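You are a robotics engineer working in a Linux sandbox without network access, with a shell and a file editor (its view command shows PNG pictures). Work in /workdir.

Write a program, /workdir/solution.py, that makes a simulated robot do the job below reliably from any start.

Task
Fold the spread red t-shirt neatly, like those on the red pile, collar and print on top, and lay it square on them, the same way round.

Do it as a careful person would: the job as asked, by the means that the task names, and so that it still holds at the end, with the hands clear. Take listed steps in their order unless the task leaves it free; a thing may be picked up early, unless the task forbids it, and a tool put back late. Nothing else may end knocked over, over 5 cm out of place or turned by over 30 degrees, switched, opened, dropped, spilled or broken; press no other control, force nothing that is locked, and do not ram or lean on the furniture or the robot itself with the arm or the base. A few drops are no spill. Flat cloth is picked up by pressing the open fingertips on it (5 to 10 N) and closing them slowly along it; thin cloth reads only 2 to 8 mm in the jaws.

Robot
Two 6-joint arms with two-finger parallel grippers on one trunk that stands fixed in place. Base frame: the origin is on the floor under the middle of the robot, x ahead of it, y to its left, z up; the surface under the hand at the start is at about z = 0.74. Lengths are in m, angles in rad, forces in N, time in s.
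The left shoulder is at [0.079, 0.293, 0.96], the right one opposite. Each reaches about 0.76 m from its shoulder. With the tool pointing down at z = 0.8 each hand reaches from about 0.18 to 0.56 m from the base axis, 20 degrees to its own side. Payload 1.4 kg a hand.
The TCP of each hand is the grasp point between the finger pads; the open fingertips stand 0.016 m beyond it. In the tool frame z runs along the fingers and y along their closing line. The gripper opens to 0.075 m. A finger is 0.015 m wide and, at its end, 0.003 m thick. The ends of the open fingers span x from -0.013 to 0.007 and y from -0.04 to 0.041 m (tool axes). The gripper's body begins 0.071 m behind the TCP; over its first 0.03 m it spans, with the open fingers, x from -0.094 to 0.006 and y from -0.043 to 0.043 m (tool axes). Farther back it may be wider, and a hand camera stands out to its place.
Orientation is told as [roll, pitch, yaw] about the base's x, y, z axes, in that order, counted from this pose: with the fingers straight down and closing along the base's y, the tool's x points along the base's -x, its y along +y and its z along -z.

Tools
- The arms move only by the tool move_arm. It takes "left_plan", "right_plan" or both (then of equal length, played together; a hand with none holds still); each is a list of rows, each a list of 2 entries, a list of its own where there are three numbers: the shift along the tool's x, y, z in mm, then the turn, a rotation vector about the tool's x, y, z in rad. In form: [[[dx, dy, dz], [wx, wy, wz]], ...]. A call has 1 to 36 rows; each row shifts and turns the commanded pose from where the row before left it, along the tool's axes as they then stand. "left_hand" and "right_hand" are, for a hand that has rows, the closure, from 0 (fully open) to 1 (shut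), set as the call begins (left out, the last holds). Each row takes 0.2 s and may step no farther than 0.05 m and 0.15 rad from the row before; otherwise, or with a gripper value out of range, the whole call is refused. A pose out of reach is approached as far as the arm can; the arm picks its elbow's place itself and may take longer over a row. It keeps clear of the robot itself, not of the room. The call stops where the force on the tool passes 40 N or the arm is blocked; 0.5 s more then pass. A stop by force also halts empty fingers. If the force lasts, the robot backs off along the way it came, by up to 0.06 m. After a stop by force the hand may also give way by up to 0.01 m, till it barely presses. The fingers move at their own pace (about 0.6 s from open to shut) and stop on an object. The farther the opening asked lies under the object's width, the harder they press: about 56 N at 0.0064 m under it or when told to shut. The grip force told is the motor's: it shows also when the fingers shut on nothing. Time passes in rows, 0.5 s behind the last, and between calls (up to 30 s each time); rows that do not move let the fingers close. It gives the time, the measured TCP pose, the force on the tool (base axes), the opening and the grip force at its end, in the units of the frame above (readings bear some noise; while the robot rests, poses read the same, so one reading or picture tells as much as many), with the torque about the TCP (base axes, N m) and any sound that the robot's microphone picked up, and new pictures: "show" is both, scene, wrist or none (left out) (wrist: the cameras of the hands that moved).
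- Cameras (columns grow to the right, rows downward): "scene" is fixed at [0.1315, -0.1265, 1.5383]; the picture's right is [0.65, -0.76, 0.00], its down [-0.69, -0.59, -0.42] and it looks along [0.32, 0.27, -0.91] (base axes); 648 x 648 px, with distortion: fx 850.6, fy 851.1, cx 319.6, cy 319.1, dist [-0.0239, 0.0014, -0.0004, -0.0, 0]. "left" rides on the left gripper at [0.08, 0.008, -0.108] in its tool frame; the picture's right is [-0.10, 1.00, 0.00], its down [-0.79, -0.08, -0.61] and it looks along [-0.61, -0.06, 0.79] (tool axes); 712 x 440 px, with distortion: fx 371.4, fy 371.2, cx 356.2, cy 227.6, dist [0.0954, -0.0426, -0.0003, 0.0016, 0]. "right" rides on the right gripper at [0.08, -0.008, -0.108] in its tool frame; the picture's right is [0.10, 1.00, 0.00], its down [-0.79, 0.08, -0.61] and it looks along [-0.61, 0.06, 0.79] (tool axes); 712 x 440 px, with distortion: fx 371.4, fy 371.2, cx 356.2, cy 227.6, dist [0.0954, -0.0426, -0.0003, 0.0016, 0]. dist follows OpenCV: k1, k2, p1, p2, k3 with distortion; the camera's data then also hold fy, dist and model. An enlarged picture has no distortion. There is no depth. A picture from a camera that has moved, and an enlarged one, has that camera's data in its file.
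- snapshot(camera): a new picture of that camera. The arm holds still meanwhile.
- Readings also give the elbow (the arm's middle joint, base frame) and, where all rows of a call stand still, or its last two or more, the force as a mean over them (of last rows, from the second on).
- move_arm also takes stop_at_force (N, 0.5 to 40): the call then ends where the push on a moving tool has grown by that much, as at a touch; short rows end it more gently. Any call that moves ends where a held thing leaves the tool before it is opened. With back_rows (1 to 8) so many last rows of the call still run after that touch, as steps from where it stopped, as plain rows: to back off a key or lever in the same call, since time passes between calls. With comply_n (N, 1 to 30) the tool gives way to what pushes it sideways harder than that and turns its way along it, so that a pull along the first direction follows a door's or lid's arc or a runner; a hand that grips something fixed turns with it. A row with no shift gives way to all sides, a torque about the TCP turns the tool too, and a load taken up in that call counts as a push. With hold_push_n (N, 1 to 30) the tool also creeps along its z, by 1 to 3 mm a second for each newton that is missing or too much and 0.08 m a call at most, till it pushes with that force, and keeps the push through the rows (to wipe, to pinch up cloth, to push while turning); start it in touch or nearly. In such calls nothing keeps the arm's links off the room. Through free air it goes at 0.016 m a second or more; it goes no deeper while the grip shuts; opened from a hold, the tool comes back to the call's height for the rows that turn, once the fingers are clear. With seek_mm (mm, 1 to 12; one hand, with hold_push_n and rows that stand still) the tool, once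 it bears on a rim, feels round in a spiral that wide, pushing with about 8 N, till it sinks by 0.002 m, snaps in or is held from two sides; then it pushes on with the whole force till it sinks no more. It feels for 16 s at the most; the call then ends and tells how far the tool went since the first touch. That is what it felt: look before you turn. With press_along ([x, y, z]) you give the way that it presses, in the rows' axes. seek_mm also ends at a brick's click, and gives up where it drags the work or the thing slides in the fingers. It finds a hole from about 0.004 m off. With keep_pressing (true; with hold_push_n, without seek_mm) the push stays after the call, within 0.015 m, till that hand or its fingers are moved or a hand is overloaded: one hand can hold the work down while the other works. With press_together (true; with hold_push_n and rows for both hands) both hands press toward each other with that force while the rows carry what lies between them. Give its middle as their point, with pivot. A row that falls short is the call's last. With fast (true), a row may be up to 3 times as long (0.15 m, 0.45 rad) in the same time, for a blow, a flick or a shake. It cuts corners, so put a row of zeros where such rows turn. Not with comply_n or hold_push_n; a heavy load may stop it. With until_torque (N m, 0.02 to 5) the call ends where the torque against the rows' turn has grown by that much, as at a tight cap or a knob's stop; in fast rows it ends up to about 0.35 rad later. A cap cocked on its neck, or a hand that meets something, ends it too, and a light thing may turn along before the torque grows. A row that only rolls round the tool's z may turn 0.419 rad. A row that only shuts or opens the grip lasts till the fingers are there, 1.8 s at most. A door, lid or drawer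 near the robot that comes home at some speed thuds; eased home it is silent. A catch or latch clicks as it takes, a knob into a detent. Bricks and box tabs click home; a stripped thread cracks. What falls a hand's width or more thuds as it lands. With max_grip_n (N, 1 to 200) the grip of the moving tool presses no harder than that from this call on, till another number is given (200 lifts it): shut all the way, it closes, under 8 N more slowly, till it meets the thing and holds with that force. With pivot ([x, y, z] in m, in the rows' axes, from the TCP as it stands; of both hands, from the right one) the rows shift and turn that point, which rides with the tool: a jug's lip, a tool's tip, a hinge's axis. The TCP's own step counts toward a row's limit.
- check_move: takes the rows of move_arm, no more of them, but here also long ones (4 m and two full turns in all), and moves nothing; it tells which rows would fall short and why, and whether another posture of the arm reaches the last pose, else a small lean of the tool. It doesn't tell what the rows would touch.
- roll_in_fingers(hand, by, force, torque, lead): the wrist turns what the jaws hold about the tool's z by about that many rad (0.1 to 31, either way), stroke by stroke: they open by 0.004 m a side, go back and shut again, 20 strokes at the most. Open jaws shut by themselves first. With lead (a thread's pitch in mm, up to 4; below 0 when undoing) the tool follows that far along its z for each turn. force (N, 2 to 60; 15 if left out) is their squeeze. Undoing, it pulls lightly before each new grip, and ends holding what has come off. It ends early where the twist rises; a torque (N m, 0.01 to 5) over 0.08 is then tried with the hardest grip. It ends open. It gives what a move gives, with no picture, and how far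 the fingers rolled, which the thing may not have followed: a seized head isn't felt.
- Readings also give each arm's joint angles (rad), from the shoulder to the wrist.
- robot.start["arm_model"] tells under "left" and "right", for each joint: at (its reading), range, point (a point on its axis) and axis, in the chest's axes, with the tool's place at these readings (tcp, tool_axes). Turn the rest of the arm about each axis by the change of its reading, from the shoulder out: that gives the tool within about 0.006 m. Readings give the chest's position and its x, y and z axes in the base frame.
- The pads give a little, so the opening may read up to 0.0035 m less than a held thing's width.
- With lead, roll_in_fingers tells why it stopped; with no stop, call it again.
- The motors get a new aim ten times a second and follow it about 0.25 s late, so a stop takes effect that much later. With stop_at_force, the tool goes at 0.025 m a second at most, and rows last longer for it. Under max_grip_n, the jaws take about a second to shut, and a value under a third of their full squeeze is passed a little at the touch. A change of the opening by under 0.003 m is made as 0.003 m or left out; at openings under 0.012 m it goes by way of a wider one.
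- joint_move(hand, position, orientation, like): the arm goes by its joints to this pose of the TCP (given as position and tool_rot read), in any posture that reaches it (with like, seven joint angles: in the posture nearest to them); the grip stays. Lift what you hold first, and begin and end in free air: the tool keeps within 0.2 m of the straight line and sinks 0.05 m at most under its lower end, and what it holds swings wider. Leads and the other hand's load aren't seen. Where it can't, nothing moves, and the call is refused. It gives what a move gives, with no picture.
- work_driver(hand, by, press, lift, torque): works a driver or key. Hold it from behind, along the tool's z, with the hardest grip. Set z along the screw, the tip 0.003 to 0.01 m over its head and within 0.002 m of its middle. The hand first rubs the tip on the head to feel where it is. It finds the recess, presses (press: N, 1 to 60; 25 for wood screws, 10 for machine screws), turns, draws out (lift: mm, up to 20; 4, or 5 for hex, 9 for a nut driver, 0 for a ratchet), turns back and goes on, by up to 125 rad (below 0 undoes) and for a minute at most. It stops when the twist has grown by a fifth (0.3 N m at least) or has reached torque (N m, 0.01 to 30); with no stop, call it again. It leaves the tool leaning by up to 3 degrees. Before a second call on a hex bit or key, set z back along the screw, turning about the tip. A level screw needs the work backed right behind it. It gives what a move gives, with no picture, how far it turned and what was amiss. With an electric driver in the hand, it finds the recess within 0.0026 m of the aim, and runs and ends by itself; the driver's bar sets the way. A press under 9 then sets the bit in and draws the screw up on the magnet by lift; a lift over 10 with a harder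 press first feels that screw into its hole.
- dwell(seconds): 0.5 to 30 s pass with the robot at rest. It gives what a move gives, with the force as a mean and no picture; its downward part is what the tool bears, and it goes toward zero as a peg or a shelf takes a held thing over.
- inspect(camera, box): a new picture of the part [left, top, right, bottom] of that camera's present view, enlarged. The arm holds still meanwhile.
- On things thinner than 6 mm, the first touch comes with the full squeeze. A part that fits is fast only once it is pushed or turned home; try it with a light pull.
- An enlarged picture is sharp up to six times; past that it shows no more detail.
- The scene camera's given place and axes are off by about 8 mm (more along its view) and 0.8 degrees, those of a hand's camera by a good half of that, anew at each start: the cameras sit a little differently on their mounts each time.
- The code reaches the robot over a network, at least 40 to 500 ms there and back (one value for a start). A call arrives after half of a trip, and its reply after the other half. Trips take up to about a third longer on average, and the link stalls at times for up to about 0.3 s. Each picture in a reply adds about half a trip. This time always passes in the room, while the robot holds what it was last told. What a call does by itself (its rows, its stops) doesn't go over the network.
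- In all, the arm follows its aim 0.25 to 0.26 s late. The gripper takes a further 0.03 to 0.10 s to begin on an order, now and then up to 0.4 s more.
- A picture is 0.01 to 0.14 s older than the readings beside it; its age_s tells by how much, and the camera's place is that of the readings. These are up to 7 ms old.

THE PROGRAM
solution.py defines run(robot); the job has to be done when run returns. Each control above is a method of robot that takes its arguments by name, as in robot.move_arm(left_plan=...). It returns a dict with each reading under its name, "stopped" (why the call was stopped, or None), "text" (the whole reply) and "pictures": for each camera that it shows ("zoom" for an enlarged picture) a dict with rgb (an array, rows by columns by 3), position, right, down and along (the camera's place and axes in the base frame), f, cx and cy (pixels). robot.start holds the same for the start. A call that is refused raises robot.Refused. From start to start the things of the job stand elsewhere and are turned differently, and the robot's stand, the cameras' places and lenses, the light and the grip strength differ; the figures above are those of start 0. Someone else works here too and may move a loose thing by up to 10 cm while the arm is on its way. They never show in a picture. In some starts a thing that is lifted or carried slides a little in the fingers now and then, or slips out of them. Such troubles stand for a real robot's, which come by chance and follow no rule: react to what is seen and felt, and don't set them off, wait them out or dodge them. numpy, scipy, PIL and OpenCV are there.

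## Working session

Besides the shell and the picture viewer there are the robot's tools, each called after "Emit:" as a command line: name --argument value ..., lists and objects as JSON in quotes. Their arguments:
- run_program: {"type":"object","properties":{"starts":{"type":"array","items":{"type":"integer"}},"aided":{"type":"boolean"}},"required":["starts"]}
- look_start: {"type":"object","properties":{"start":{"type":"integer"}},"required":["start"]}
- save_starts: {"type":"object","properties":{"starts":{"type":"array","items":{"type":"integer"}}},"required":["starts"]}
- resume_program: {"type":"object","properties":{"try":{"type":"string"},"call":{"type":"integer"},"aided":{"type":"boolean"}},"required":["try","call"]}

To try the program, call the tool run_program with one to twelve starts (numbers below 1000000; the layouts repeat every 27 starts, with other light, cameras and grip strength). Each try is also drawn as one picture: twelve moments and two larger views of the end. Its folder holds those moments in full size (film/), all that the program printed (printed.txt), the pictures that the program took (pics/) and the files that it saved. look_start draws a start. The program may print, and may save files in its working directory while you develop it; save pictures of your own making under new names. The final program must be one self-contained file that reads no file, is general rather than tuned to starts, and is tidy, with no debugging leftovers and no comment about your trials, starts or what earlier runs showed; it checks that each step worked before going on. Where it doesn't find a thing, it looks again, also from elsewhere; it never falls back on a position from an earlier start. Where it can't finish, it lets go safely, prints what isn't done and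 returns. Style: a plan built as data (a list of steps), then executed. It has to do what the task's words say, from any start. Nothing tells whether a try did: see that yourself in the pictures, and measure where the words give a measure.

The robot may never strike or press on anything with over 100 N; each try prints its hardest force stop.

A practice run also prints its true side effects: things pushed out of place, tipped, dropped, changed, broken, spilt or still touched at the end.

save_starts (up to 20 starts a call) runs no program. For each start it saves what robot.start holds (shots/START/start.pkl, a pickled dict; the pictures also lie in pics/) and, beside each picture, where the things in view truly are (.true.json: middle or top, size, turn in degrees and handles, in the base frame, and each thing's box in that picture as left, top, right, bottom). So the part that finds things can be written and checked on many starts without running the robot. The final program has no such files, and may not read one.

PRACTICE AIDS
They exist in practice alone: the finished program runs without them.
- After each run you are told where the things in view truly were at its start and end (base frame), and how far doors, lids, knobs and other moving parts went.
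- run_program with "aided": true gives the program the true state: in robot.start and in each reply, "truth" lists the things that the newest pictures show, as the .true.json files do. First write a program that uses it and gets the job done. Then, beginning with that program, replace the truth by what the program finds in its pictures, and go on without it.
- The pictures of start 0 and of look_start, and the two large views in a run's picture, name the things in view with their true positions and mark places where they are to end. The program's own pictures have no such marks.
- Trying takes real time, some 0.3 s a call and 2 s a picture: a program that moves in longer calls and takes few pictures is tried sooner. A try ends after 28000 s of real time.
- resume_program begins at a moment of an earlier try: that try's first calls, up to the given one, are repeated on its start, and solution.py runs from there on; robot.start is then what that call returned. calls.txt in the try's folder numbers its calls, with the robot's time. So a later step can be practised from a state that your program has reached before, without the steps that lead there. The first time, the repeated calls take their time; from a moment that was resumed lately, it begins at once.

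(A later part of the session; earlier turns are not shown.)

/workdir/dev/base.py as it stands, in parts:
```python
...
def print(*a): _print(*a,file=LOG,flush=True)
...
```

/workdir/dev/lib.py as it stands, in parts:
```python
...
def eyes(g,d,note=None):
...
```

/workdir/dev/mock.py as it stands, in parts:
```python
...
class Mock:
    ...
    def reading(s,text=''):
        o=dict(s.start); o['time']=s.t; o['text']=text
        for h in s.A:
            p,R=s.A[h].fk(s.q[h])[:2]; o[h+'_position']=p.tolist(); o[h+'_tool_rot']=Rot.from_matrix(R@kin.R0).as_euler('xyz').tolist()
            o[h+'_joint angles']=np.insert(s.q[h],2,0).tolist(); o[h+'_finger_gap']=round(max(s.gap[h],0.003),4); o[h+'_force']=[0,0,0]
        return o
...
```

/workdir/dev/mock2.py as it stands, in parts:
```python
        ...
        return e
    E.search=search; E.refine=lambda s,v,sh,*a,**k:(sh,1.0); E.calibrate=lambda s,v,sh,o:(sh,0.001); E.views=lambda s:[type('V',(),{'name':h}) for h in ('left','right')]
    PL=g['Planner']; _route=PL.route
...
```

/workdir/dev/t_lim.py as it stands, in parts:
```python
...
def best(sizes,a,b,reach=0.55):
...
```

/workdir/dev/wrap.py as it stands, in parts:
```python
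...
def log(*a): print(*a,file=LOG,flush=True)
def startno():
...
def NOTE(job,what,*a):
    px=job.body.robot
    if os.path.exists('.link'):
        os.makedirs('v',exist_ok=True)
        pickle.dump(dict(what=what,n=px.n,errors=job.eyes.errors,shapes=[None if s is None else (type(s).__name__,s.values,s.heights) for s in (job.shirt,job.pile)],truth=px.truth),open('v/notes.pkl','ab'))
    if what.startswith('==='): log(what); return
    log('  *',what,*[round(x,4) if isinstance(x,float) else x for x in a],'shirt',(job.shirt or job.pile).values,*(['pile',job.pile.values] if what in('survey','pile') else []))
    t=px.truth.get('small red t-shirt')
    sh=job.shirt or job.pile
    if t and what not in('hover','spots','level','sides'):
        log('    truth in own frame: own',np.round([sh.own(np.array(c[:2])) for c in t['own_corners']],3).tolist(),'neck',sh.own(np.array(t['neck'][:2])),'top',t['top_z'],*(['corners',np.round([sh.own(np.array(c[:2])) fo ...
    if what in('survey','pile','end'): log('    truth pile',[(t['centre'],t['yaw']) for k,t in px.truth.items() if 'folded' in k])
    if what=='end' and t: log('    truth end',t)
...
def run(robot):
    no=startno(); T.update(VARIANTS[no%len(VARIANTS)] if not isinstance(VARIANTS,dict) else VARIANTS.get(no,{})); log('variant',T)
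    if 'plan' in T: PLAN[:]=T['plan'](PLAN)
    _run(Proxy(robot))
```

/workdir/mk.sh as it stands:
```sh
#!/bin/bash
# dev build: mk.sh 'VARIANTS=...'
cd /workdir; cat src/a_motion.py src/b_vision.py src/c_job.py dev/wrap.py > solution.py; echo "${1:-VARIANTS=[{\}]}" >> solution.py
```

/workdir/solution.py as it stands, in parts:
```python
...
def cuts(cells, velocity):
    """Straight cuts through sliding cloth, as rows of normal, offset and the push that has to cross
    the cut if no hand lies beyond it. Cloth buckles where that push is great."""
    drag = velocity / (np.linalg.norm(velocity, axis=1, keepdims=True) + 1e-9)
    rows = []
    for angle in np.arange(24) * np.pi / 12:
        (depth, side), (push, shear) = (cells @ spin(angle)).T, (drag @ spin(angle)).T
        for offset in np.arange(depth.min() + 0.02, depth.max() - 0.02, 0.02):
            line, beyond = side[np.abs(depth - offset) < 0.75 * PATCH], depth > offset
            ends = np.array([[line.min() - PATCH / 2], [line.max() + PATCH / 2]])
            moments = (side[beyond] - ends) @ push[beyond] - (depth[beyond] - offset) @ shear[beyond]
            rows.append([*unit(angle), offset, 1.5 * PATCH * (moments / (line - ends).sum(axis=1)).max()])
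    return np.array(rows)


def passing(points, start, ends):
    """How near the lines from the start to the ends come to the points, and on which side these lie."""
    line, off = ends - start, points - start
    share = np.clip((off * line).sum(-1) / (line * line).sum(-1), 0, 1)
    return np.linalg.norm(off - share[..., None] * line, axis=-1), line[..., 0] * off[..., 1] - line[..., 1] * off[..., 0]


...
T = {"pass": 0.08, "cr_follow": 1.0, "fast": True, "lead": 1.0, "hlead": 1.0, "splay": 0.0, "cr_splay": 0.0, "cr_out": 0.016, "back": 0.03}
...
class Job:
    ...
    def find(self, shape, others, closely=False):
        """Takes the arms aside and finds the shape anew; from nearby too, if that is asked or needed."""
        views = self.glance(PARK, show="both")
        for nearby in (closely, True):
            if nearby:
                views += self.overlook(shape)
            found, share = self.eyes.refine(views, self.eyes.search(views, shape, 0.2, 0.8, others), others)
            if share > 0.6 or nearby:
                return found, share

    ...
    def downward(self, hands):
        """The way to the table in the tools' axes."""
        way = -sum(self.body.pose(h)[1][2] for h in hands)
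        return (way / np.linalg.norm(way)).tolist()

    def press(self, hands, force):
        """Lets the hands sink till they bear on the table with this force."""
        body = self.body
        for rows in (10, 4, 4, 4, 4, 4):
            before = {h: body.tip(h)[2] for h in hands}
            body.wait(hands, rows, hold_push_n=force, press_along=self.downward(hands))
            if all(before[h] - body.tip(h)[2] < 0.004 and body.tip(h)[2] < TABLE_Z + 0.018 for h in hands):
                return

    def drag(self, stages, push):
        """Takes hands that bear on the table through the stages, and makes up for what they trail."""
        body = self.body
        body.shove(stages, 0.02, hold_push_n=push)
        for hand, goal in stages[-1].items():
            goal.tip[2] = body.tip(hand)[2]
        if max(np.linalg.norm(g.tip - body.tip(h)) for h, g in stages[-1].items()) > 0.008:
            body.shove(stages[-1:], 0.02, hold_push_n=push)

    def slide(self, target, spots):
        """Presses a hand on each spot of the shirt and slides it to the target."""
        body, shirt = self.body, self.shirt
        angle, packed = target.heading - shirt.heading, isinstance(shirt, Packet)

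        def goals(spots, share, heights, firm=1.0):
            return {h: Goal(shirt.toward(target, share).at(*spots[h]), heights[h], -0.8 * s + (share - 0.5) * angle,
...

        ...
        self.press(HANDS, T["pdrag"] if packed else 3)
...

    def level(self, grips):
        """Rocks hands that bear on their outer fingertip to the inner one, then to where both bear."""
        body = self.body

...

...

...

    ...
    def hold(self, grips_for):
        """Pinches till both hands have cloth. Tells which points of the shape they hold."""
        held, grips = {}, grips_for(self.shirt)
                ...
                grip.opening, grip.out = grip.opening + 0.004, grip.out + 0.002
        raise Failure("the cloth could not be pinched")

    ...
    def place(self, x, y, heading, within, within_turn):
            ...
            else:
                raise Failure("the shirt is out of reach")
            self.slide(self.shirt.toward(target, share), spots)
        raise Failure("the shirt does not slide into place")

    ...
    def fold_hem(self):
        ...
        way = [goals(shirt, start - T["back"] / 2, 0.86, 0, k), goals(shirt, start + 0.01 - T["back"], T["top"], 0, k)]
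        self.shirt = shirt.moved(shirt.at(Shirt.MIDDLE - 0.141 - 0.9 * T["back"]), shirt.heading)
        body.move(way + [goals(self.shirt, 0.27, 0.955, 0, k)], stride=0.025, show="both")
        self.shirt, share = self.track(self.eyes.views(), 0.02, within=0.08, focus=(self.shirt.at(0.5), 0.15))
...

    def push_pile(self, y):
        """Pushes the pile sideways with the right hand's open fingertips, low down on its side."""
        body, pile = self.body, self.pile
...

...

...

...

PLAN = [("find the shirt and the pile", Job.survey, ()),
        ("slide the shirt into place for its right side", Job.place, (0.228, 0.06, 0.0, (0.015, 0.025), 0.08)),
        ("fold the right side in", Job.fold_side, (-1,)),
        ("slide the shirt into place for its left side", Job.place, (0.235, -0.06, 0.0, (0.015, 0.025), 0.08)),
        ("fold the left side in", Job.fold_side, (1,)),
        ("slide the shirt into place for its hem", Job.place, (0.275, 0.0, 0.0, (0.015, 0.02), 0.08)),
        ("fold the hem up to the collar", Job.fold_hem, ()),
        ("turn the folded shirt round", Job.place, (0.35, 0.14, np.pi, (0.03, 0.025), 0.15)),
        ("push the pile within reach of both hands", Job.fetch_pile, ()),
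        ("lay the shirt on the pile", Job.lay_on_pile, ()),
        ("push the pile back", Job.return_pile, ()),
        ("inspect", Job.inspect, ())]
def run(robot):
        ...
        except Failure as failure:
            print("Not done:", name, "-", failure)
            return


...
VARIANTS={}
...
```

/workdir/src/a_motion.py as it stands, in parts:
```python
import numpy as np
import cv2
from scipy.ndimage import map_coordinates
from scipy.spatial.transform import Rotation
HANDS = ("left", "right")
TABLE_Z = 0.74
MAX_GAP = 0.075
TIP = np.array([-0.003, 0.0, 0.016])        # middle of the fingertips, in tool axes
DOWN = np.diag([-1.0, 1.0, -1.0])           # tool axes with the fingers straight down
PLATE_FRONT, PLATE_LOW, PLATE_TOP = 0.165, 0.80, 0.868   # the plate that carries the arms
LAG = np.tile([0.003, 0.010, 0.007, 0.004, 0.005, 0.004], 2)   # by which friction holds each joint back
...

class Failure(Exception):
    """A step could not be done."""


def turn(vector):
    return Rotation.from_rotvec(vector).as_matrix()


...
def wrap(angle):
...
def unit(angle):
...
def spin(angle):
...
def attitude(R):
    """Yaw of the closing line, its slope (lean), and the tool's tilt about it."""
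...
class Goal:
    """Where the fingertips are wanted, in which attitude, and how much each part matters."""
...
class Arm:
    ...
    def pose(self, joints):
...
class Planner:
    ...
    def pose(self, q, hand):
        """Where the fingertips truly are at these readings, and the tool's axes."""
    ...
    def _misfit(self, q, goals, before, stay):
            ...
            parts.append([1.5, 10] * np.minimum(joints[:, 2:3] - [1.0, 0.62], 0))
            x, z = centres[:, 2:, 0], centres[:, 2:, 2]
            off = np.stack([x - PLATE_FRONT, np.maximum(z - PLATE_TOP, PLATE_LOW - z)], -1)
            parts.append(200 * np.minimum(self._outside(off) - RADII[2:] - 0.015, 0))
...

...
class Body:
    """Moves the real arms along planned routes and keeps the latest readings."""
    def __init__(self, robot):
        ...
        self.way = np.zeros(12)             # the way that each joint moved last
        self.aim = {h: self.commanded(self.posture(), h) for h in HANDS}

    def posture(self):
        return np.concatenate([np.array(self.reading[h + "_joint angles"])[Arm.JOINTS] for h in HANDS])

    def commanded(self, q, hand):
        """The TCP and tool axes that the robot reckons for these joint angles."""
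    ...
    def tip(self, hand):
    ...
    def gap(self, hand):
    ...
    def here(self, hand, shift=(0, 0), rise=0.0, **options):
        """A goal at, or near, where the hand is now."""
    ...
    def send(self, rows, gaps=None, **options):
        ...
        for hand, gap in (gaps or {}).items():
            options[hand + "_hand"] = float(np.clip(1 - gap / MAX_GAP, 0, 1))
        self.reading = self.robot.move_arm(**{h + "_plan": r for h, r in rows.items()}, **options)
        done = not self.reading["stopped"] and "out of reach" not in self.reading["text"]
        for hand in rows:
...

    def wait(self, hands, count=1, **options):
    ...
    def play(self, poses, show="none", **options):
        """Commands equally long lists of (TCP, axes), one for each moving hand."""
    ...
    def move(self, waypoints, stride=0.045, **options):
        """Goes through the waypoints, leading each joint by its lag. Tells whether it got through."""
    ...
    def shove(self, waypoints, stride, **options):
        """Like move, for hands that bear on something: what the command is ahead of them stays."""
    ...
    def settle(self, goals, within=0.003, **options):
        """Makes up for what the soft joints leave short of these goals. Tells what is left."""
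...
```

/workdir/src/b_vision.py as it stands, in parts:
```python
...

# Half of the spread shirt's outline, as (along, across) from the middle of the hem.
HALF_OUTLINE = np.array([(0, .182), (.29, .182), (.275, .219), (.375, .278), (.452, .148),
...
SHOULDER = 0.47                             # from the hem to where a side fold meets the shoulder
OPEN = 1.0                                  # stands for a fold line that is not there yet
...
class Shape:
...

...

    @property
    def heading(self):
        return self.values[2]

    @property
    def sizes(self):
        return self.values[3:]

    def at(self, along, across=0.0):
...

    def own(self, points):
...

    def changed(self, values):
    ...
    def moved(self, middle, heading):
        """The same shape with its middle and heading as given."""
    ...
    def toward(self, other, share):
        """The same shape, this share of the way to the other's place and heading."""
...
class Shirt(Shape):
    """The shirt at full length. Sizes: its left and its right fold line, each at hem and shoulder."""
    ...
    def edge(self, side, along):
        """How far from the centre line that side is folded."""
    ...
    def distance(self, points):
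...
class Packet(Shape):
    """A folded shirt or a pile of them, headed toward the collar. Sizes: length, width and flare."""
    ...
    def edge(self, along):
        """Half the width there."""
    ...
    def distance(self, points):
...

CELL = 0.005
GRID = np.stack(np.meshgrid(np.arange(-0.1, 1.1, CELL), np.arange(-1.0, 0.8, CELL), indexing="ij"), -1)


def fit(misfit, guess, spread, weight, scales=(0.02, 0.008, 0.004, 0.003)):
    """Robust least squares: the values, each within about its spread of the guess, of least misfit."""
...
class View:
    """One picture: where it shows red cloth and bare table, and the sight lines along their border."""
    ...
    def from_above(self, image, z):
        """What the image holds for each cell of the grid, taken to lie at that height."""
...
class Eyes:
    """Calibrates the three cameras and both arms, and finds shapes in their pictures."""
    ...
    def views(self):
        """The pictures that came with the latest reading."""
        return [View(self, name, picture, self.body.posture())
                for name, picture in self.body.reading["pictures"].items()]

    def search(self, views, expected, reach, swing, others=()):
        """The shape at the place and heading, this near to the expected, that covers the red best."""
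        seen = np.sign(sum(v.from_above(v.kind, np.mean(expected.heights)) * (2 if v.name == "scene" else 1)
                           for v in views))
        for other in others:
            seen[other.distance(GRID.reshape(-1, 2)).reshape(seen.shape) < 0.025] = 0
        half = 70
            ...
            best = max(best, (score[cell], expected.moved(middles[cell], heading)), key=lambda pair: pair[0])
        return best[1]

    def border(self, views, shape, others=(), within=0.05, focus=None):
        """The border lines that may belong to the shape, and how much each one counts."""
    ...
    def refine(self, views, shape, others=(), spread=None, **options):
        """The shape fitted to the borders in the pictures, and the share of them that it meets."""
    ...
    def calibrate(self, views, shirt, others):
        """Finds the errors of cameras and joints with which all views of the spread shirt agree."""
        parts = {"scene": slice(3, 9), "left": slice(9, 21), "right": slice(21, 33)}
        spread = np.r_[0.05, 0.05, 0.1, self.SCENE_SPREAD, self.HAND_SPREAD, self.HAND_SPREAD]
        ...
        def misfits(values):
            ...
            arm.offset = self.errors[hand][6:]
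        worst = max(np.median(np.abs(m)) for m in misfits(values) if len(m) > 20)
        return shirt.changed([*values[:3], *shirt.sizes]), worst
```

View /workdir/dev/m.png

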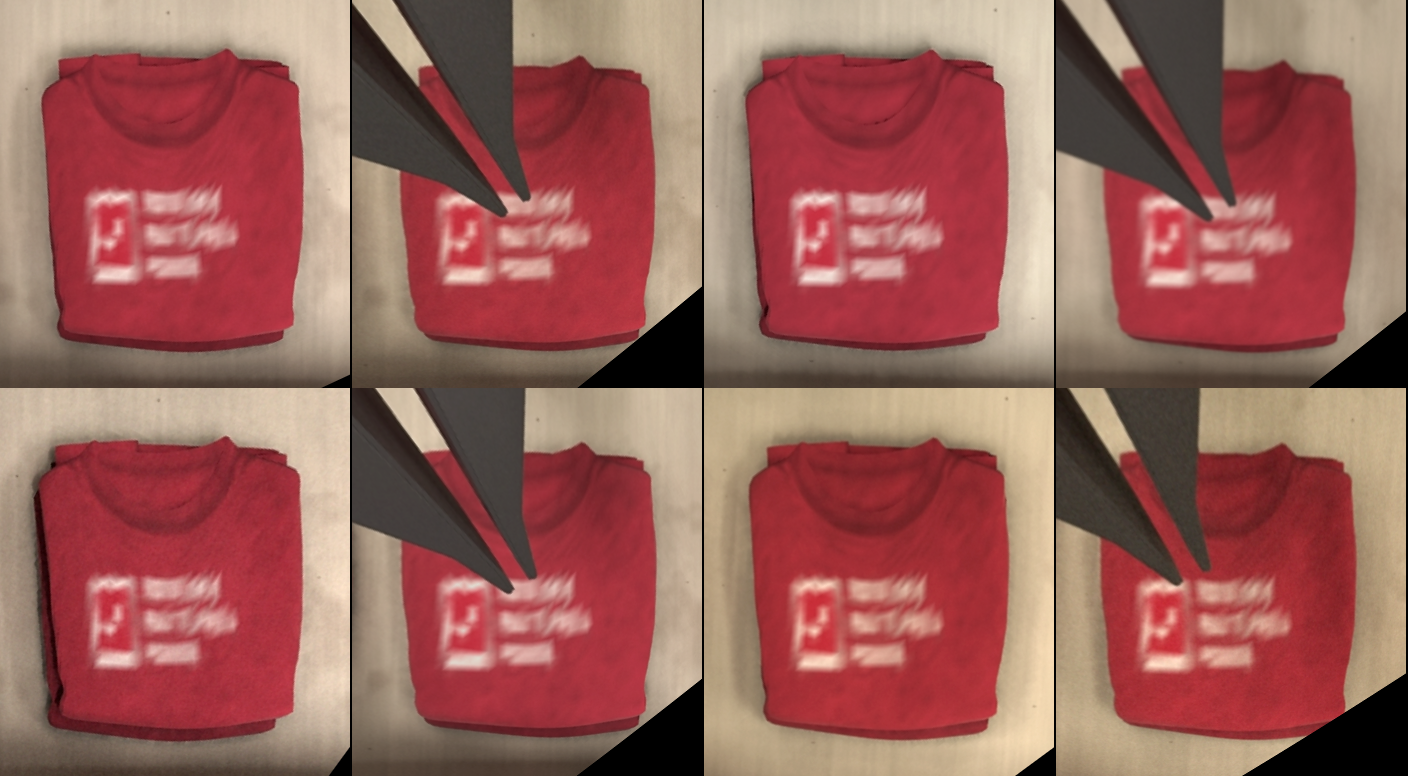

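```bash
cd /workdir && cp src/c_job.py dev/old_job_029.py && cp src/a_motion.py dev/old_motion_029.py && cp src/b_vision.py dev/old_vision_029.py && python3 - <<'EOF'
s=open('src/a_motion.py').read()
s=s.replace('''import numpy as np
import cv2
''','''"""Folds the spread t-shirt and lays it on the pile.

The shirt lies on its face. Both sides are folded in, then the hem up to the collar. The packet is
turned round on the table, taken by its crease and draped on the pile, which turns its front up.
The pile stands out of the left hand's reach, so it is pushed nearer for that, and back afterward.
"""

from collections import namedtuple

import cv2
import numpy as np
''')
s=s.replace('''class Failure(Exception):
    """A step could not be done."""
''','''class Failure(Exception):
    """A step could not be done."""


class Setback(Failure):
    """A step went wrong, but it can be begun again."""
''')
s=s.replace('''DOWN = np.diag([-1.0, 1.0, -1.0])           # tool axes with the fingers straight down
''','')
s=s.replace('''            x, z = centres[:, 2:, 0], centres[:, 2:, 2]
            off''','''            # The robot guards its plate by the readings, so they have to keep clear of it as well.
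            x, z = np.minimum(centres, arm.place(joints)[2])[:, 2:, 0], centres[:, 2:, 2]
            off''')
open('src/a_motion.py','w').write(s)

s=open('src/b_vision.py').read()
s=s.replace('''        return [View(self, name, picture, self.body.posture())
                for name, picture in self.body.reading["pictures"].items()]
''','''        pictures = self.body.reading.get("pictures") or {}
        return [View(self, name, picture, self.body.posture()) for name, picture in pictures.items()]
''')
s=s.replace('''        """The shape at the place and heading, this near to the expected, that covers the red best."""''',
'''        """The shape at the place and heading, this near to the expected, that covers the red best.
        None where too little of it would be red."""''')
s=s.replace('''        return best[1]

''','''        return best[1] if seen[best[1].distances() < 0].mean() > 0.4 else None

    def astray(self, views, shape, others=(), beyond=0.03):
        """The area of cloth that the scene camera shows this far or farther outside the shapes."""
        outside = np.min([s.distances() for s in (shape, *others)], axis=0) > beyond
        return CELL ** 2 * sum((v.from_above(v.kind, shape.heights[-1])[outside] > 0).sum()
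                               for v in views if v.name == "scene")

    def printed(self, views, shape):
        """The largest area of print that any of the views shows on the shape."""
        inside = shape.distances() < -0.01
        return CELL ** 2 * max(v.from_above(v.printed, shape.heights[-1])[inside].sum() for v in views)

''')
s=s.replace('''            seen[other.distance(GRID.reshape(-1, 2)).reshape(seen.shape) < 0.025] = 0''','''            seen[other.distances() < 0.025] = 0''')
s=s.replace('''    @property
    def middle(self):
        return self.at(self.MIDDLE)
''','''    @property
    def middle(self):
        return self.at(self.MIDDLE)

    def distances(self):
        """How far outside of the shape each cell of the grid lies."""
        return self.distance(GRID.reshape(-1, 2)).reshape(GRID.shape[:2])
''')
s=s.replace('''CELL = 0.005
GRID = np.stack(np.meshgrid(np.arange(-0.1, 1.1, CELL), np.arange(-1.0, 0.8, CELL), indexing="ij"), -1)


def fit''','''def fit''')
s=s.replace('''# Half of the spread''','''CELL = 0.005
GRID = np.stack(np.meshgrid(np.arange(-0.1, 1.1, CELL), np.arange(-1.0, 0.8, CELL), indexing="ij"), -1)

# Half of the spread''')
s=s.replace('''        """Finds the errors of cameras and joints with which all views of the spread shirt agree."""''','''        """Finds the errors of cameras and joints with which all views of the spread shirt agree.
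        Tells where the shirt lies, and the share of the borders that it meets."""''')
s=s.replace('''        worst = max(np.median(np.abs(m)) for m in misfits(values) if len(m) > 20)
        return shirt.changed([*values[:3], *shirt.sizes]), worst''','''        met = np.abs(np.concatenate(list(misfits(values)))) < 0.008
        return shirt.changed([*values[:3], *shirt.sizes]), np.average(met, weights=np.concatenate(weights))''')
open('src/b_vision.py','w').write(s)
EOF
cat > src/c_job.py <<'EOF'


# ---------------------------------------------------------------- where to press on cloth to slide it

SIGN = {"left": 1, "right": -1}
SHOULDERS = {"left": np.array([0.079, 0.293]), "right": np.array([0.079, -0.293])}
REACH = 0.56                                # of a hand on the table, from its shoulder
PATCH = 0.015


def cuts(cells, velocity):
    """Straight cuts through sliding cloth, as rows of normal, offset and the push that has to cross
    the cut if no hand lies beyond it. Cloth buckles where that push is great."""
    drag = velocity / (np.linalg.norm(velocity, axis=1, keepdims=True) + 1e-9)
    rows = []
    for angle in np.arange(24) * np.pi / 12:
        (depth, side), (push, shear) = (cells @ spin(angle)).T, (drag @ spin(angle)).T
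        for offset in np.arange(depth.min() + 0.02, depth.max() - 0.02, 0.02):
            line, beyond = side[np.abs(depth - offset) < 0.75 * PATCH], depth > offset
            ends = np.array([[line.min() - PATCH / 2], [line.max() + PATCH / 2]])
            moments = (side[beyond] - ends) @ push[beyond] - (depth[beyond] - offset) @ shear[beyond]
            rows.append([*unit(angle), offset, 1.5 * PATCH * (moments / (line - ends).sum(axis=1)).max()])
    return np.array(rows)


def passing(points, start, ends):
    """How near the lines from the start to the ends come to the points, and on which side these lie."""
    line, off = ends - start, points - start
    share = np.clip((off * line).sum(-1) / (line * line).sum(-1), 0, 1)
    return (np.linalg.norm(off - share[..., None] * line, axis=-1),
            line[..., 0] * off[..., 1] - line[..., 1] * off[..., 0])


def pressing_spots(shape, target):
    """For each hand the spot of the cloth, within reach all the way, that pulls the rest along best."""
    cells = np.stack(np.meshgrid(*[np.arange(-22, 23) * PATCH] * 2), -1).reshape(-1, 2)
    depth = shape.moved(np.zeros(2), 0.0).distance(cells)
    cells, spots = cells[depth < 0], cells[depth < -0.02]
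    shift, turning = target.middle - shape.middle, (target.heading - shape.heading) * cells[:, ::-1] * [-1, 1]
    table = np.vstack([cuts(cells, turning + shift @ spin(shape.toward(target, share).heading))
                       for share in (0.1, 0.9)])
    unheld = 1.0 * (spots @ table[:, :2].T < table[:, 2] + 0.01)
    places = np.array([s.middle + spots @ spin(s.heading).T for s in (shape, shape.toward(target, 0.5), target)])
    left, right = (np.flatnonzero(((np.linalg.norm(places - SHOULDERS[h], axis=-1) < REACH)
                                   & (places[..., 0] > PLATE_FRONT + 0.06)).all(axis=0)) for h in HANDS)
    if not (len(left) and len(right)):
        return None
    at_left, at_right = places[:, left, None], places[:, None, right]
    near_left, side_left = passing(at_right, SHOULDERS["left"], at_left)
    near_right, side_right = passing(at_left, SHOULDERS["right"], at_right)
    apart = np.linalg.norm(at_left - at_right, axis=-1)[0]
    clash = ((np.minimum(near_left, near_right) < 0.08) | ((side_left > 0) & (side_right < 0))).any(axis=0)
    cost = ((unheld[left] * np.maximum(table[:, 3], 0) ** 5) @ unheld[right].T) ** 0.2 - 0.03 * apart
    cost[clash | (apart < 0.2)] = np.inf
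    i, j = np.unravel_index(cost.argmin(), cost.shape)
    if not np.isfinite(cost[i, j]):
        return None
    return {"left": spots[left[i]] + [shape.MIDDLE, 0], "right": spots[right[j]] + [shape.MIDDLE, 0]}


# ---------------------------------------------------------------- handling cloth

PARK = {h: Goal([0.33, 0.44 * s], 0.95, yaw=-1.1 * s, firm=0.05) for h, s in SIGN.items()}
NEARLY_SHUT = 0.006
EMPTY = 0.0005                              # jaws that read less hold nothing
PINCH_PUSH = 6
WIPE = 0.02                                 # by which opening jaws brush the pinched bit of cloth flat


class Grip:
    """A pinch across the cloth's edge, with one finger on the cloth and one on the table beside it."""

    def __init__(self, point, outward, outer, opening, outside=0.013, follow=1.0):
        self.point = point                  # of the edge, in the shape's axes
        self.outward = outward              # the way off the cloth, in the shape's axes
        self.outer = outer                  # the sign, along the tool's y, of the finger on the table
        self.opening = opening
        self.outside = outside              # how far off the edge that finger stands
        self.follow = follow                # 1 keeps the inner finger in place as the jaws shut
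        self.drop = 0.002                   # by which the outer fingertip comes down ahead of the inner
        self.tilt = 0.0
        self.least = 0.001                  # what the jaws read when they hold all layers

    def lean(self, drop):
        return -self.outer * drop / self.opening

    def way_out(self, shape):
        return unit(shape.heading + self.outward)

    def goal(self, shape, rise, firm=1.0):
        return Goal(shape.at(*self.point) + self.way_out(shape) * (self.outside - self.opening / 2),
                    shape.heights[0] + rise, wrap(shape.heading + self.outward - self.outer * np.pi / 2),
                    self.lean(self.drop), self.tilt, care=(2, 30, 1), firm=firm)


class LayeredGrip(Grip):
    """A pinch of several layers, close beside the other hand. It has to be levelled on them by feel."""

    def __init__(self, point, outer, opening, outside, follow, least, bias):
        super().__init__(point, np.pi, outer, opening, outside, follow)
        self.drop, self.tilt, self.least = 0.007, 0.45, least
        self.bias = bias                    # by which the outer fingertip is set lower than level


class Handler:
    """Looks at the shirt and the pile, and slides, pinches, carries and lets go of cloth."""

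    def __init__(self, robot):
        self.body = Body(robot)
        self.eyes = Eyes(self.body)
        self.shirt = None
        self.pile = None
        self.seen = []                      # the views of the last look with the arms aside

    def glance(self, goals, show="wrist", **options):
        self.body.move(goals, show=show, **options)
        return self.eyes.views()

    def overlook(self, place):
        """Views of this place from each hand that gets over it, one after the other."""
        views = []
        for hand in HANDS:
            way = place - SHOULDERS[hand]
            if np.linalg.norm(way) < REACH + 0.02:
                bearing = np.arctan2(way[1], way[0])
                goal = Goal(place - 0.08 * unit(bearing), 0.97, bearing, tilt=-0.3, firm=0.1)
                views += [v for v in self.glance({**PARK, hand: goal}, gaps={hand: NEARLY_SHUT}) if v.name == hand]
        return views

    def find(self, shape, others, closely=False):
        """Takes the arms aside and finds the shape anew; from nearby too, if that is asked or needed."""
        self.seen = self.glance(PARK, show="both")
        places = [[shape.middle] * closely, [shape.middle], [shape.middle + [0, y] for y in (-0.12, 0.12)]]
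        for look_from, enough in zip(places, (0.6, 0.45, 0.35)):
            self.seen += [view for place in look_from for view in self.overlook(place)]
            found = self.eyes.search(self.seen, shape, 0.2, 0.8, others)
            if found:
                found, share = self.eyes.refine(self.seen, found, others)
                NOTE(self, "found", share)
                if share > enough:
                    return found
        raise Failure("the cloth is not to be seen in the shape that it should have")

    def find_shirt(self):
        self.shirt = self.find(self.shirt, [self.pile])
        NOTE(self, "look", self.eyes.astray(self.seen, self.shirt, [self.pile]))

    def find_pile(self):
        self.note_pile(self.find(self.pile, [self.shirt] if self.shirt else [], closely=True))
        NOTE(self, "pile")

    def note_pile(self, pile):
        self.pile = pile
        half = np.r_[0.122, 0.108, pile.heights[1] + 0.01 - TABLE_Z]
        self.body.planner.obstacles = [(np.r_[pile.middle, TABLE_Z], half)]

    def track(self, views, swing, **options):
        """The shirt's place fitted anew, with its sizes kept, and the share of the borders that it meets."""
        spread = np.r_[0.02, 0.02, swing, 0 * self.shirt.sizes]
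        return self.eyes.refine(views, self.shirt, [self.pile], spread, **options)

    def approach(self, waypoints, shape, **options):
        """Brings the hands to just above their work, and makes sure that it is still there."""
        self.body.move(waypoints, show="both", **options)
        if self.body.reading["stopped"]:
            raise Setback("an arm was stopped on its way")
        views = self.eyes.views()
        NOTE(self, "approached", self.eyes.bare(views, shape))
        if self.eyes.bare(views, shape) > 0.003:
            raise Setback("the cloth has been moved")
        return views

    def downward(self, hands):
        """The way to the table in the tools' axes."""
        way = -sum(self.body.pose(h)[1][2] for h in hands)
        return (way / np.linalg.norm(way)).tolist()

    def press(self, hands, force):
        """Lets the hands sink till they bear on the table with this force."""
        body = self.body
        for rows in (10, 4, 4, 4, 4, 4):
            before = {h: body.tip(h)[2] for h in hands}
            body.wait(hands, rows, hold_push_n=force, press_along=self.downward(hands))
            if all(before[h] - 0.004 < body.tip(h)[2] < TABLE_Z + 0.018 for h in hands):
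                return

    def drag(self, stages, push):
        """Takes hands that bear on the table through the stages, and makes up for what they trail."""
        body = self.body
        body.shove(stages, 0.02, hold_push_n=push)
        for hand, goal in stages[-1].items():
            goal.tip[2] = body.tip(hand)[2]
        if max(np.linalg.norm(g.tip - body.tip(h)) for h, g in stages[-1].items()) > 0.008:
            body.shove(stages[-1:], 0.02, hold_push_n=push)

    def slide(self, target, spots):
        """Presses a hand on each spot of the shirt and slides it to the target."""
        body, shirt = self.body, self.shirt
        angle, packed = target.heading - shirt.heading, isinstance(shirt, Packet)

        def goals(spots, share, heights, firm=1.0):
            return {h: Goal(shirt.toward(target, share).at(*spots[h]), heights[h], -0.8 * s + (share - 0.5) * angle,
                            care=(1.5, 1, 1), firm=firm) for h, s in SIGN.items()}

        self.approach([goals(spots, 0, dict.fromkeys(HANDS, shirt.heights[-1] + rise), firm)
                       for rise, firm in ((0.09, 0.1), (0.045, 0.5), (0.025, 1.0), (0.015, 1.0))],
                      shirt, gaps=dict.fromkeys(HANDS, NEARLY_SHUT))
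        self.press(HANDS, 4 if packed else 3)
        held, heights = {h: shirt.own(body.tip(h)[:2]) for h in HANDS}, {h: body.tip(h)[2] for h in HANDS}
        NOTE(self, "spots", spots, held)
        count = int(abs(angle) / 0.2) + 1
        self.drag([goals(held, (i + 1) / count, heights) for i in range(count)], 4 if packed else 2)
        ends = {h: body.tip(h)[:2] for h in HANDS}
        body.move({h: body.here(h, rise=0.08, firm=0.3) for h in HANDS})
        self.shirt = target
        self.find_shirt()
        if packed:
            # The outline is nearly square, so a hand that kept its spot has to tell the quarter.
            quarters = [self.shirt.moved(self.shirt.middle, self.shirt.heading + k * np.pi / 2) for k in (0, -1, 1)]
            self.shirt = min(quarters, key=lambda s: min(np.linalg.norm(s.at(*held[h]) - ends[h]) for h in HANDS))
            if self.shirt is not quarters[0]:
                self.find_shirt()

    def place(self, x, y, heading, within, within_turn):
        """Slides the shirt, a quarter turn at a time, till it lies there."""
        for _ in range(6):
            target = self.shirt.changed([x, y, heading, *self.shirt.sizes])
            angle = abs(heading - self.shirt.heading)
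            if (np.abs(target.values - self.shirt.values)[:2] < within).all() and angle < within_turn:
                return
            for share in np.array([1, 0.75, 0.5, 0.25]) / max(np.ceil(angle / 1.9), 1):
                spots = pressing_spots(self.shirt, self.shirt.toward(target, share))
                if spots:
                    break
            else:
                raise Failure("the shirt is out of reach")
            self.slide(self.shirt.toward(target, share), spots)
        raise Failure("the shirt does not slide into place")

    def level(self, grips):
        """Rocks hands that bear on their outer fingertip to the inner one, then to where both bear."""
        body = self.body

        def heights(side):
            return {h: body.tip(h)[2] + side * g.outer * g.opening / 2 * body.pose(h)[1][2, 1]
                    for h, g in grips.items()}

        def rock(drops):
            goals = {h: body.here(h, care=(2, 30, 1)) for h in grips}
            for hand, goal in goals.items():
                goal.angles[1] = grips[hand].lean(drops[hand])
            body.shove([goals] * 4, 0.02, hold_push_n=PINCH_PUSH, press_along=self.downward(grips))

        table = heights(1)
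        rock(dict.fromkeys(grips, -0.003))
        cloth = heights(-1)
        rock({h: cloth[h] - table[h] + g.bias for h, g in grips.items()})
        NOTE(self, "level", {h: np.array([cloth[h] - table[h], heights(-1)[h] - cloth[h], heights(1)[h] - table[h]]) * 1000 for h in grips})

    def pinch(self, grips):
        """Presses the open fingertips on the cloth and shuts them. Tells where the inner ones stood."""
        body = self.body
        views = self.approach([{h: g.goal(self.shirt, rise, firm) for h, g in grips.items()}
                               for rise, firm in ((0.09, 0.1), (0.05, 0.5), (0.032, 1.0), (0.024, 1.0))],
                              self.shirt, gaps={h: g.opening for h, g in grips.items()})
        near = dict.fromkeys(grips, self.shirt)
        for view in views:
            if view.name in grips and isinstance(self.shirt, Shirt):
                shape, share = self.track([view], 0.01, focus=(body.tip(view.name)[:2], 0.16))
                near[view.name] = shape if share > 0.5 else self.shirt
        NOTE(self, "hover", {h: self.shirt.own(s.at(*grips[h].point)) - grips[h].point for h, s in near.items()})
        goals = {h: g.goal(near[h], 0.014) for h, g in grips.items()}
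        body.move(goals)
        body.settle(goals, within=0.005)
        self.press(grips, PINCH_PUSH)
        layered = {h: g for h, g in grips.items() if isinstance(g, LayeredGrip)}
        if layered:
            self.level(layered)
        before, ways = {h: body.tip(h)[:2] for h in grips}, {h: g.way_out(self.shirt) for h, g in grips.items()}
        poses = {}
        for hand, grip in grips.items():
            (p, R), shift = body.aim[hand], np.r_[ways[hand], 0] * grip.follow * (NEARLY_SHUT - grip.opening) / 2
            poses[hand] = [(p + shift * share, R) for share in (0.5, 1, 1, 1)]
        body.play(poses, "both", gaps=dict.fromkeys(grips, 0), hold_push_n=PINCH_PUSH, press_along=self.downward(grips))
        for hand, grip in layered.items():
            # A hand that was drawn outward bore on its outer finger alone; another try makes up for that.
            grip.bias += -0.0012 if (body.tip(hand)[:2] - before[hand]) @ ways[hand] > 0.001 else 0.0012
        self.shirt = self.track(self.eyes.views(), 0.05)[0]
        inner = {h: before[h] - ways[h] * g.opening / 2 for h, g in grips.items()}
        held = {h: np.array([self.shirt.own(inner[h])[0], near[h].own(inner[h])[1]]) for h in grips}
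        NOTE(self, "pinched", {h: self.shirt.own(body.tip(h)[:2]) for h in grips}, held)
        return held

    def hold(self, grips_for):
        """Pinches till both hands have cloth. Tells which points of the shape they hold."""
        held, grips = {}, grips_for(self.shirt)
        for last in (False, False, True):
            held.update(self.pinch(grips))
            missed = {h: g for h, g in grips.items() if self.body.gap(h) < (EMPTY if last else g.least)}
            if not missed:
                return held
            together = any(isinstance(g, LayeredGrip) for g in grips.values())
            grips = grips if together else missed
            self.release({h: g.way_out(self.shirt) * 0.012 for h, g in grips.items()})
            if together:
                self.find_shirt()
                for hand, fresh in grips_for(self.shirt).items():
                    grips[hand].point = fresh.point
            for grip in missed.values():
                grip.opening, grip.outside = grip.opening + 0.004, grip.outside + 0.002
        raise Setback("the cloth could not be pinched")

    def holding(self):
        return all(self.body.gap(h) > EMPTY for h in HANDS)

    def carry(self, waypoints, **options):
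        """Takes the cloth through the waypoints, and on after a stop. Tells whether both hands kept it."""
        body = self.body
        body.move(waypoints, **options)
        if body.reading["stopped"]:
            nearest = np.argmin([np.linalg.norm(goals["left"].tip - body.tip("left")) for goals in waypoints])
            body.move(waypoints[nearest:], **options)
        return self.holding()

    def try_lift(self, waypoints, **options):
        """The first bit of a carry. Where the cloth slips there, it is laid back for another try."""
        back = {h: self.body.here(h, rise=0.008) for h in HANDS}
        if not self.carry(waypoints, **options):
            self.body.move(waypoints[-2::-1] + [back], **options)
            raise Setback("the cloth slipped out of the fingers")

    def release(self, shifts, gap=0.03):
        """Opens these hands, brushes each pinched bit of cloth over by its shift, and rises."""
        body = self.body
        body.move([{h: body.here(h, shift * share, 0.004 * share) for h, shift in shifts.items()}
                   for share in (0.1, 0.3, 0.6, 1.0)], gaps=dict.fromkeys(shifts, gap))
        body.move([{h: body.here(h, shift * 0.3, rise, firm=firm) for h, shift in shifts.items()}
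                   for rise, firm in ((0.025, 0.5), (0.09, 0.1))])

    def let_go(self):
        """Sets down whatever the hands may hold, and lifts them off it."""
        body = self.body
        gripping = [h for h in HANDS if body.shut[h]]
        if gripping:
            body.move({h: body.here(h, rise=min(0.83 - body.tip(h)[2], 0), firm=0.3) for h in gripping})
            self.release(dict.fromkeys(gripping, np.zeros(2)))
        body.move({h: body.here(h, rise=max(0.9 - body.tip(h)[2], 0), firm=0.1) for h in HANDS})

    def abreast(self, taut, off=0.0):
        """A maker of goals for both hands side by side, that carry what they hold square and taut."""
        across = {h: self.body.tip(h)[1] for h in HANDS}
        span = np.linalg.norm(self.body.tip("left")[:2] - self.body.tip("right")[:2]) / 2 + taut
        tilts = {h: attitude(self.body.pose(h)[1])[2] for h in HANDS}

        def goals(shape, along, z, lean, ahead=0.0, higher=0.0):
            return {h: Goal(shape.at(along + s * ahead, off + s * span), z + s * higher,
                            wrap(shape.heading - s * np.pi / 2), s * lean, tilts[h], care=(2, 1, 2))
                    for h, s in SIGN.items()}

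        return goals


# ---------------------------------------------------------------- the steps

# Poses from which the left hand, and mirrored the right, view the spread shirt: along, across, z, yaw, tilt.
SURVEY = [(0.20, 0.21, 0.90, -1.9, 0.3), (0.08, 0.17, 0.90, -0.9, 0.0), (0.07, 0.15, 0.85, 0.0, -0.1),
          (0.20, 0.14, 0.90, 1.0, 0.0), (0.30, 0.16, 0.84, -0.4, 0.1)]
# Where the hands look from, one pair of places after the other, till shirt and pile are found.
LOOKOUTS = [((0.33, 0.44), (0.3, -0.46)), ((0.33, 0.2), (0.33, -0.25)), ((0.42, 0.25), (0.36, -0.6))]
PILE_TOP = TABLE_Z + 0.041
PILE_NEAR = -0.13                           # the y at which both hands reach the pile
FOLDED = 0.245                              # the length of a folded shirt

# How a hand folds its part of a side in: the point of the edge that it takes and that edge's slant, the line
# that it mirrors the point on, how far it pulls toward the hem, its arc's height, and its wipe at the end.
Flap = namedtuple("Flap", "point slant line pull arc wipe")
CUFF = Flap((0.3595, 0.269), -0.53, 0.116, 0.012, 0.115, 0.03)
SEAM = Flap((0.022, 0.182), 0.0, 0.096, 0.0, 0.05, WIPE)
HEM_END = 0.507                             # from where the hem was to where it is laid
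HEM_TAUT, CREASE_TAUT = 0.008, 0.007
TRIM = 0.002                                # by which the left hand is kept back against the right


class Job(Handler):
    def __init__(self, robot):
        super().__init__(robot)
        self.home = None                    # where the pile stood before it was pushed

    def survey(self):
        """Finds shirt and pile, and calibrates cameras and arms on the shirt's outline."""
        spread = Shirt([0.22, 0, 0] + [OPEN] * 4, (TABLE_Z + 0.002,))
        stack = Packet([0.35, -0.46, 0, 0.226, 0.2, 0.09], (TABLE_Z + 0.008, PILE_TOP - 0.006))
        first = []
        for left, right in LOOKOUTS:
            first += self.glance({"left": Goal(left, 0.95, yaw=-1.1, firm=0.05),
                                  "right": Goal(right, 0.96, tilt=-0.45, firm=0.1)}, show="both")
            shirt = self.eyes.search(first, spread, 0.35, 0.8)
            pile = shirt and self.eyes.search(first, stack, 0.3, 0.0, [shirt])
            if pile:
                break
        else:
            raise Failure("the pile is not to be seen" if shirt else "the shirt is not to be seen")
        views = list(first)
        for along, across, z, yaw, tilt in SURVEY:
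            x, y = shirt.at(along)
            views += self.glance({h: Goal([max(x, 0.29), np.clip(y, -0.08, 0.08) + s * across], z, s * yaw, 0, tilt,
                                          firm=0.1) for h, s in SIGN.items()})
        shirt, share = self.eyes.calibrate(views, shirt, [pile])
        if share < 0.55:
            raise Setback("the views of the shirt do not agree")
        self.shirt = shirt
        self.note_pile(self.eyes.refine(first, pile, [shirt], np.r_[0.03, 0.03, 0.1, 0, 0, 0])[0])
        NOTE(self, "survey", share, np.degrees(self.eyes.errors["left"][6:]), np.degrees(self.eyes.errors["right"][6:]))
        if self.eyes.printed(first, shirt) > 0.001:
            raise Failure("the shirt lies with its print up")

    def fold_side(self, side):
        """One hand takes the cuff, the other the side seam at the hem, and both swing that side over."""
        body = self.body
        flaps = dict(zip(HANDS[::side], (CUFF, SEAM)))
        held = self.hold(lambda _: {h: Grip(np.multiply(f.point, [1, side]), side * (np.pi / 2 - f.slant), side, 0.036)
                                    for h, f in flaps.items()})
        shirt = self.shirt
        begin = {h: shirt.own(body.tip(h)[:2]) for h in HANDS}
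        end = {h: np.array([held[h][0] - f.pull, 2 * side * f.line - held[h][1]]) for h, f in flaps.items()}
        second = (shirt.sizes < OPEN / 2).any()

        def goals(angle):
            share = (1 - np.cos(angle)) / 2
            return {h: Goal(shirt.at(*(begin[h] + share * (end[h] - begin[h]))),
                            TABLE_Z + 0.012 + share * (0.016 if second and f is CUFF else 0.01) + f.arc * np.sin(angle),
                            shirt.heading - side * f.slant * np.cos(angle), care=(1, 1, 0.5)) for h, f in flaps.items()}

        arc = [goals(angle) for angle in np.linspace(0, np.pi, 11)]
        self.try_lift(arc[1:4], stride=0.03)
        self.carry(arc[4:9], stride=0.03)
        self.carry(arc[9:], stride=0.03)
        body.settle(arc[-1], within=0.004)
        NOTE(self, "over", {h: shirt.own(body.tip(h)[:2]) - end[h] for h in HANDS})
        self.release({h: unit(shirt.heading - side * np.pi / 2) * f.wipe for h, f in flaps.items()}, 0.02)
        self.shirt = Shirt(shirt.values, (TABLE_Z + 0.002, TABLE_Z + 0.007))
        self.shirt.sizes[1 - side:3 - side] = 0.1
        self.find_shirt()

    def fold_hem(self):
        """Lifts the hem high, which draws the collar within reach, and lays the hem on the collar."""
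        body, opening, outside = self.body, 0.04, 0.013
        self.hold(lambda shirt: {h: LayeredGrip((0, s * (shirt.edge(s, 0) - 0.02)), -s, opening, outside, 0, 0.0021, 0)
                                 for h, s in SIGN.items()})
        shirt = self.shirt
        start, off = shirt.own((body.tip("left")[:2] + body.tip("right")[:2]) / 2)
        off += sum(s * (shirt.edge(s, SHOULDER) - shirt.edge(s, 0)) for s in (1, -1)) / 2
        self.try_lift([{h: body.here(h, rise=0.04) for h in HANDS}])
        goals = self.abreast(HEM_TAUT, off)
        self.shirt = shirt.moved(shirt.at(Shirt.MIDDLE - 0.18), shirt.heading)
        self.carry([goals(shirt, start - 0.022, 0.86, 0), goals(shirt, start - 0.035, 0.99, 0),
                    goals(self.shirt, 0.275, 0.96, 0)], stride=0.025, show="both")
        self.shirt = self.track(self.eyes.views(), 0.02, within=0.08, focus=(self.shirt.at(0.5), 0.15))[0]
        NOTE(self, "lifted")
        end = HEM_END - (opening - outside)
        self.carry([goals(self.shirt, *way) for way in
                    ((end - 0.125, 0.895, 0), (end - 0.07, 0.833, 0.2), (end - 0.03, 0.795, 0.2))],
                   stride=0.025, show="both")
        self.shirt = self.track(self.eyes.views(), 0.02, focus=(self.shirt.at(0.5), 0.15))[0]
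        NOTE(self, "over")
        last = goals(self.shirt, end, 0.77, 0.2)
        self.carry([last], stride=0.012)
        body.settle(last, within=0.005)
        self.release(dict.fromkeys(HANDS, unit(self.shirt.heading) * WIPE))
        self.shirt = Packet([*self.shirt.at(HEM_END - FOLDED / 2), self.shirt.heading, FOLDED, 0.205, 0.0],
                            (TABLE_Z + 0.008, TABLE_Z + 0.022))
        self.find_shirt()

    def push_pile(self, y, within):
        """Pushes the pile sideways with the right hand's open fingertips, low down on its side."""
        body = self.body
        for _ in range(3):
            pile, side = self.pile, np.sign(y - self.pile.middle[1])
            if abs(y - pile.middle[1]) < within:
                return

            def goal(y, back, z, firm=1.0):
                return {"right": Goal([pile.middle[0], y - side * (pile.edge(0) + 0.009 + back)], z,
                                      -side * (np.pi / 2 + 0.04), 0, -0.12, care=(10, 10, 1), firm=firm)}

            beside = pile.middle[1]
            self.approach([goal(beside, 0.035, 0.9, 0.1), goal(beside, 0.035, 0.84, 0.5)], pile, gaps={"right": MAX_GAP})
            body.move([goal(beside, 0.035, 0.775), goal(beside, 0.035, 0.76)])
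            self.press(["right"], 3)
            low = body.tip("right")[2] + 0.012
            body.planner.obstacles = []
            body.move([goal(beside, 0.035, low + 0.005), goal(beside, 0.015, low), goal(y, 0, low)], stride=0.015)
            reached = y + body.tip("right")[1] - goal(y, 0, low)["right"].tip[1]
            NOTE(self, "pushed", reached - y)
            body.move([goal(reached, 0.025, low + 0.008), goal(reached, 0.05, 0.9, 0.1)])
            self.note_pile(pile.moved(np.array([pile.middle[0], reached]), 0.0))
            self.find_pile()

    def fetch_pile(self):
        self.find_pile()
        if self.home is None:
            self.home = self.pile.middle
        self.push_pile(PILE_NEAR, 0.04)

    def lay_on_pile(self):
        """Takes the packet by its crease and drapes it on the pile from the far end, front up."""
        body, opening, outside = self.body, 0.05, 0.016
        self.find_shirt()

        def grips(packet):
            crease = -packet.sizes[0] / 2
            return {h: LayeredGrip((crease, -s * (packet.edge(crease) - 0.017)), s, opening, outside, 1, 0.0034, -0.001)
                    for h, s in SIGN.items()}

        self.hold(grips)
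        packet = self.shirt.moved(self.shirt.middle, self.shirt.heading - np.pi)
        start, off = packet.own((body.tip("left")[:2] + body.tip("right")[:2]) / 2)
        self.try_lift([{h: body.here(h, rise=0.045) for h in HANDS}], show="scene")
        if self.eyes.bare(self.eyes.views(), self.pile) > 0.003:
            body.move({h: body.here(h, rise=TABLE_Z + 0.015 - body.tip(h)[2]) for h in HANDS})
            raise Setback("the pile has been moved")
        NOTE(self, "raised", self.eyes.bare(self.eyes.views(), self.pile))
        goals, bite = self.abreast(CREASE_TAUT, off), opening - outside
        pile = self.pile.moved(self.pile.at(0.008, -0.002), self.pile.heading)
        high, far, end = PILE_TOP + FOLDED - bite - 0.039, 0.117, 0.6 * bite - 0.117
        way = [goals(packet, start, 0.88, 0.05), goals(packet, start + 0.02, high + 0.045, 0.1, 0, -TRIM)]
        way += [goals(pile, along, z, 0.1, TRIM, -TRIM) for along, z in
                ((far + 0.03, high + 0.045), (far + 0.03, high), (far - 0.05, high - 0.02),
                 (0.0, PILE_TOP + 0.115), (end + 0.04, PILE_TOP + 0.05))]
        last = goals(pile, end, PILE_TOP + 0.02, 0.1, TRIM)
        self.carry(way, stride=0.036, show="both")
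        NOTE(self, "nearly")
        self.carry([last], stride=0.018)
        body.settle(last, within=0.004)
        self.shirt = Packet([*pile.values[:3], *packet.sizes], (PILE_TOP + 0.008, PILE_TOP + 0.022))  # DEV
        NOTE(self, "draped")
        self.release(dict.fromkeys(HANDS, unit(pile.heading) * -WIPE), 0.035)
        self.glance(PARK, show="both")  # DEV
        NOTE(self, "laid")
        self.shirt = None
        self.note_pile(Packet(self.pile.values, (self.pile.heights[0], PILE_TOP + 0.022)))
        self.find_pile()

    def return_pile(self):
        self.push_pile(self.home[1], 0.015)

    def park(self):
        self.body.move(PARK, gaps=dict.fromkeys(HANDS, MAX_GAP))
        self.glance(PARK)  # DEV
        NOTE(self, "end")

    def is_spread(self):
        return self.eyes.astray(self.seen, self.shirt, [self.pile]) < 0.002

    def is_strip(self):
        folded = self.shirt.sizes[self.shirt.sizes < OPEN / 2]
        return self.is_spread() and (np.abs(folded - 0.1) < 0.04).all()

    def is_packet(self):
        return self.is_spread() and (np.abs(self.shirt.sizes[:2] - [FOLDED, 0.205]) < 0.045).all()

    def pile_is_near(self):
        return abs(self.pile.middle[1] - PILE_NEAR) < 0.04 and abs(self.pile.heading) < 0.3

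    def lies_on_pile(self):
        NOTE(self, "checked", self.eyes.astray(self.seen, self.pile), self.eyes.printed(self.seen, self.pile))
        return (self.eyes.astray(self.seen, self.pile) < 0.001 and self.eyes.printed(self.seen, self.pile) > 0.0007
                and (np.abs(self.pile.sizes[:2] - [0.23, 0.205]) < 0.035).all())

    def pile_is_home(self):
        return np.linalg.norm(self.pile.middle - self.home) < 0.04 and abs(self.pile.heading) < 0.4

    def hands_are_clear(self):
        return all(self.body.tip(h)[2] > PILE_TOP + 0.1 for h in HANDS)

    def perform(self, step):
        """Does one step and checks it. After a setback it lets go, looks again and begins anew."""
        for last in (False, False, True):
            try:
                if step.place:
                    NOTE(self, "=== slide " + step.name[-7:])
                    self.place(*step.place)
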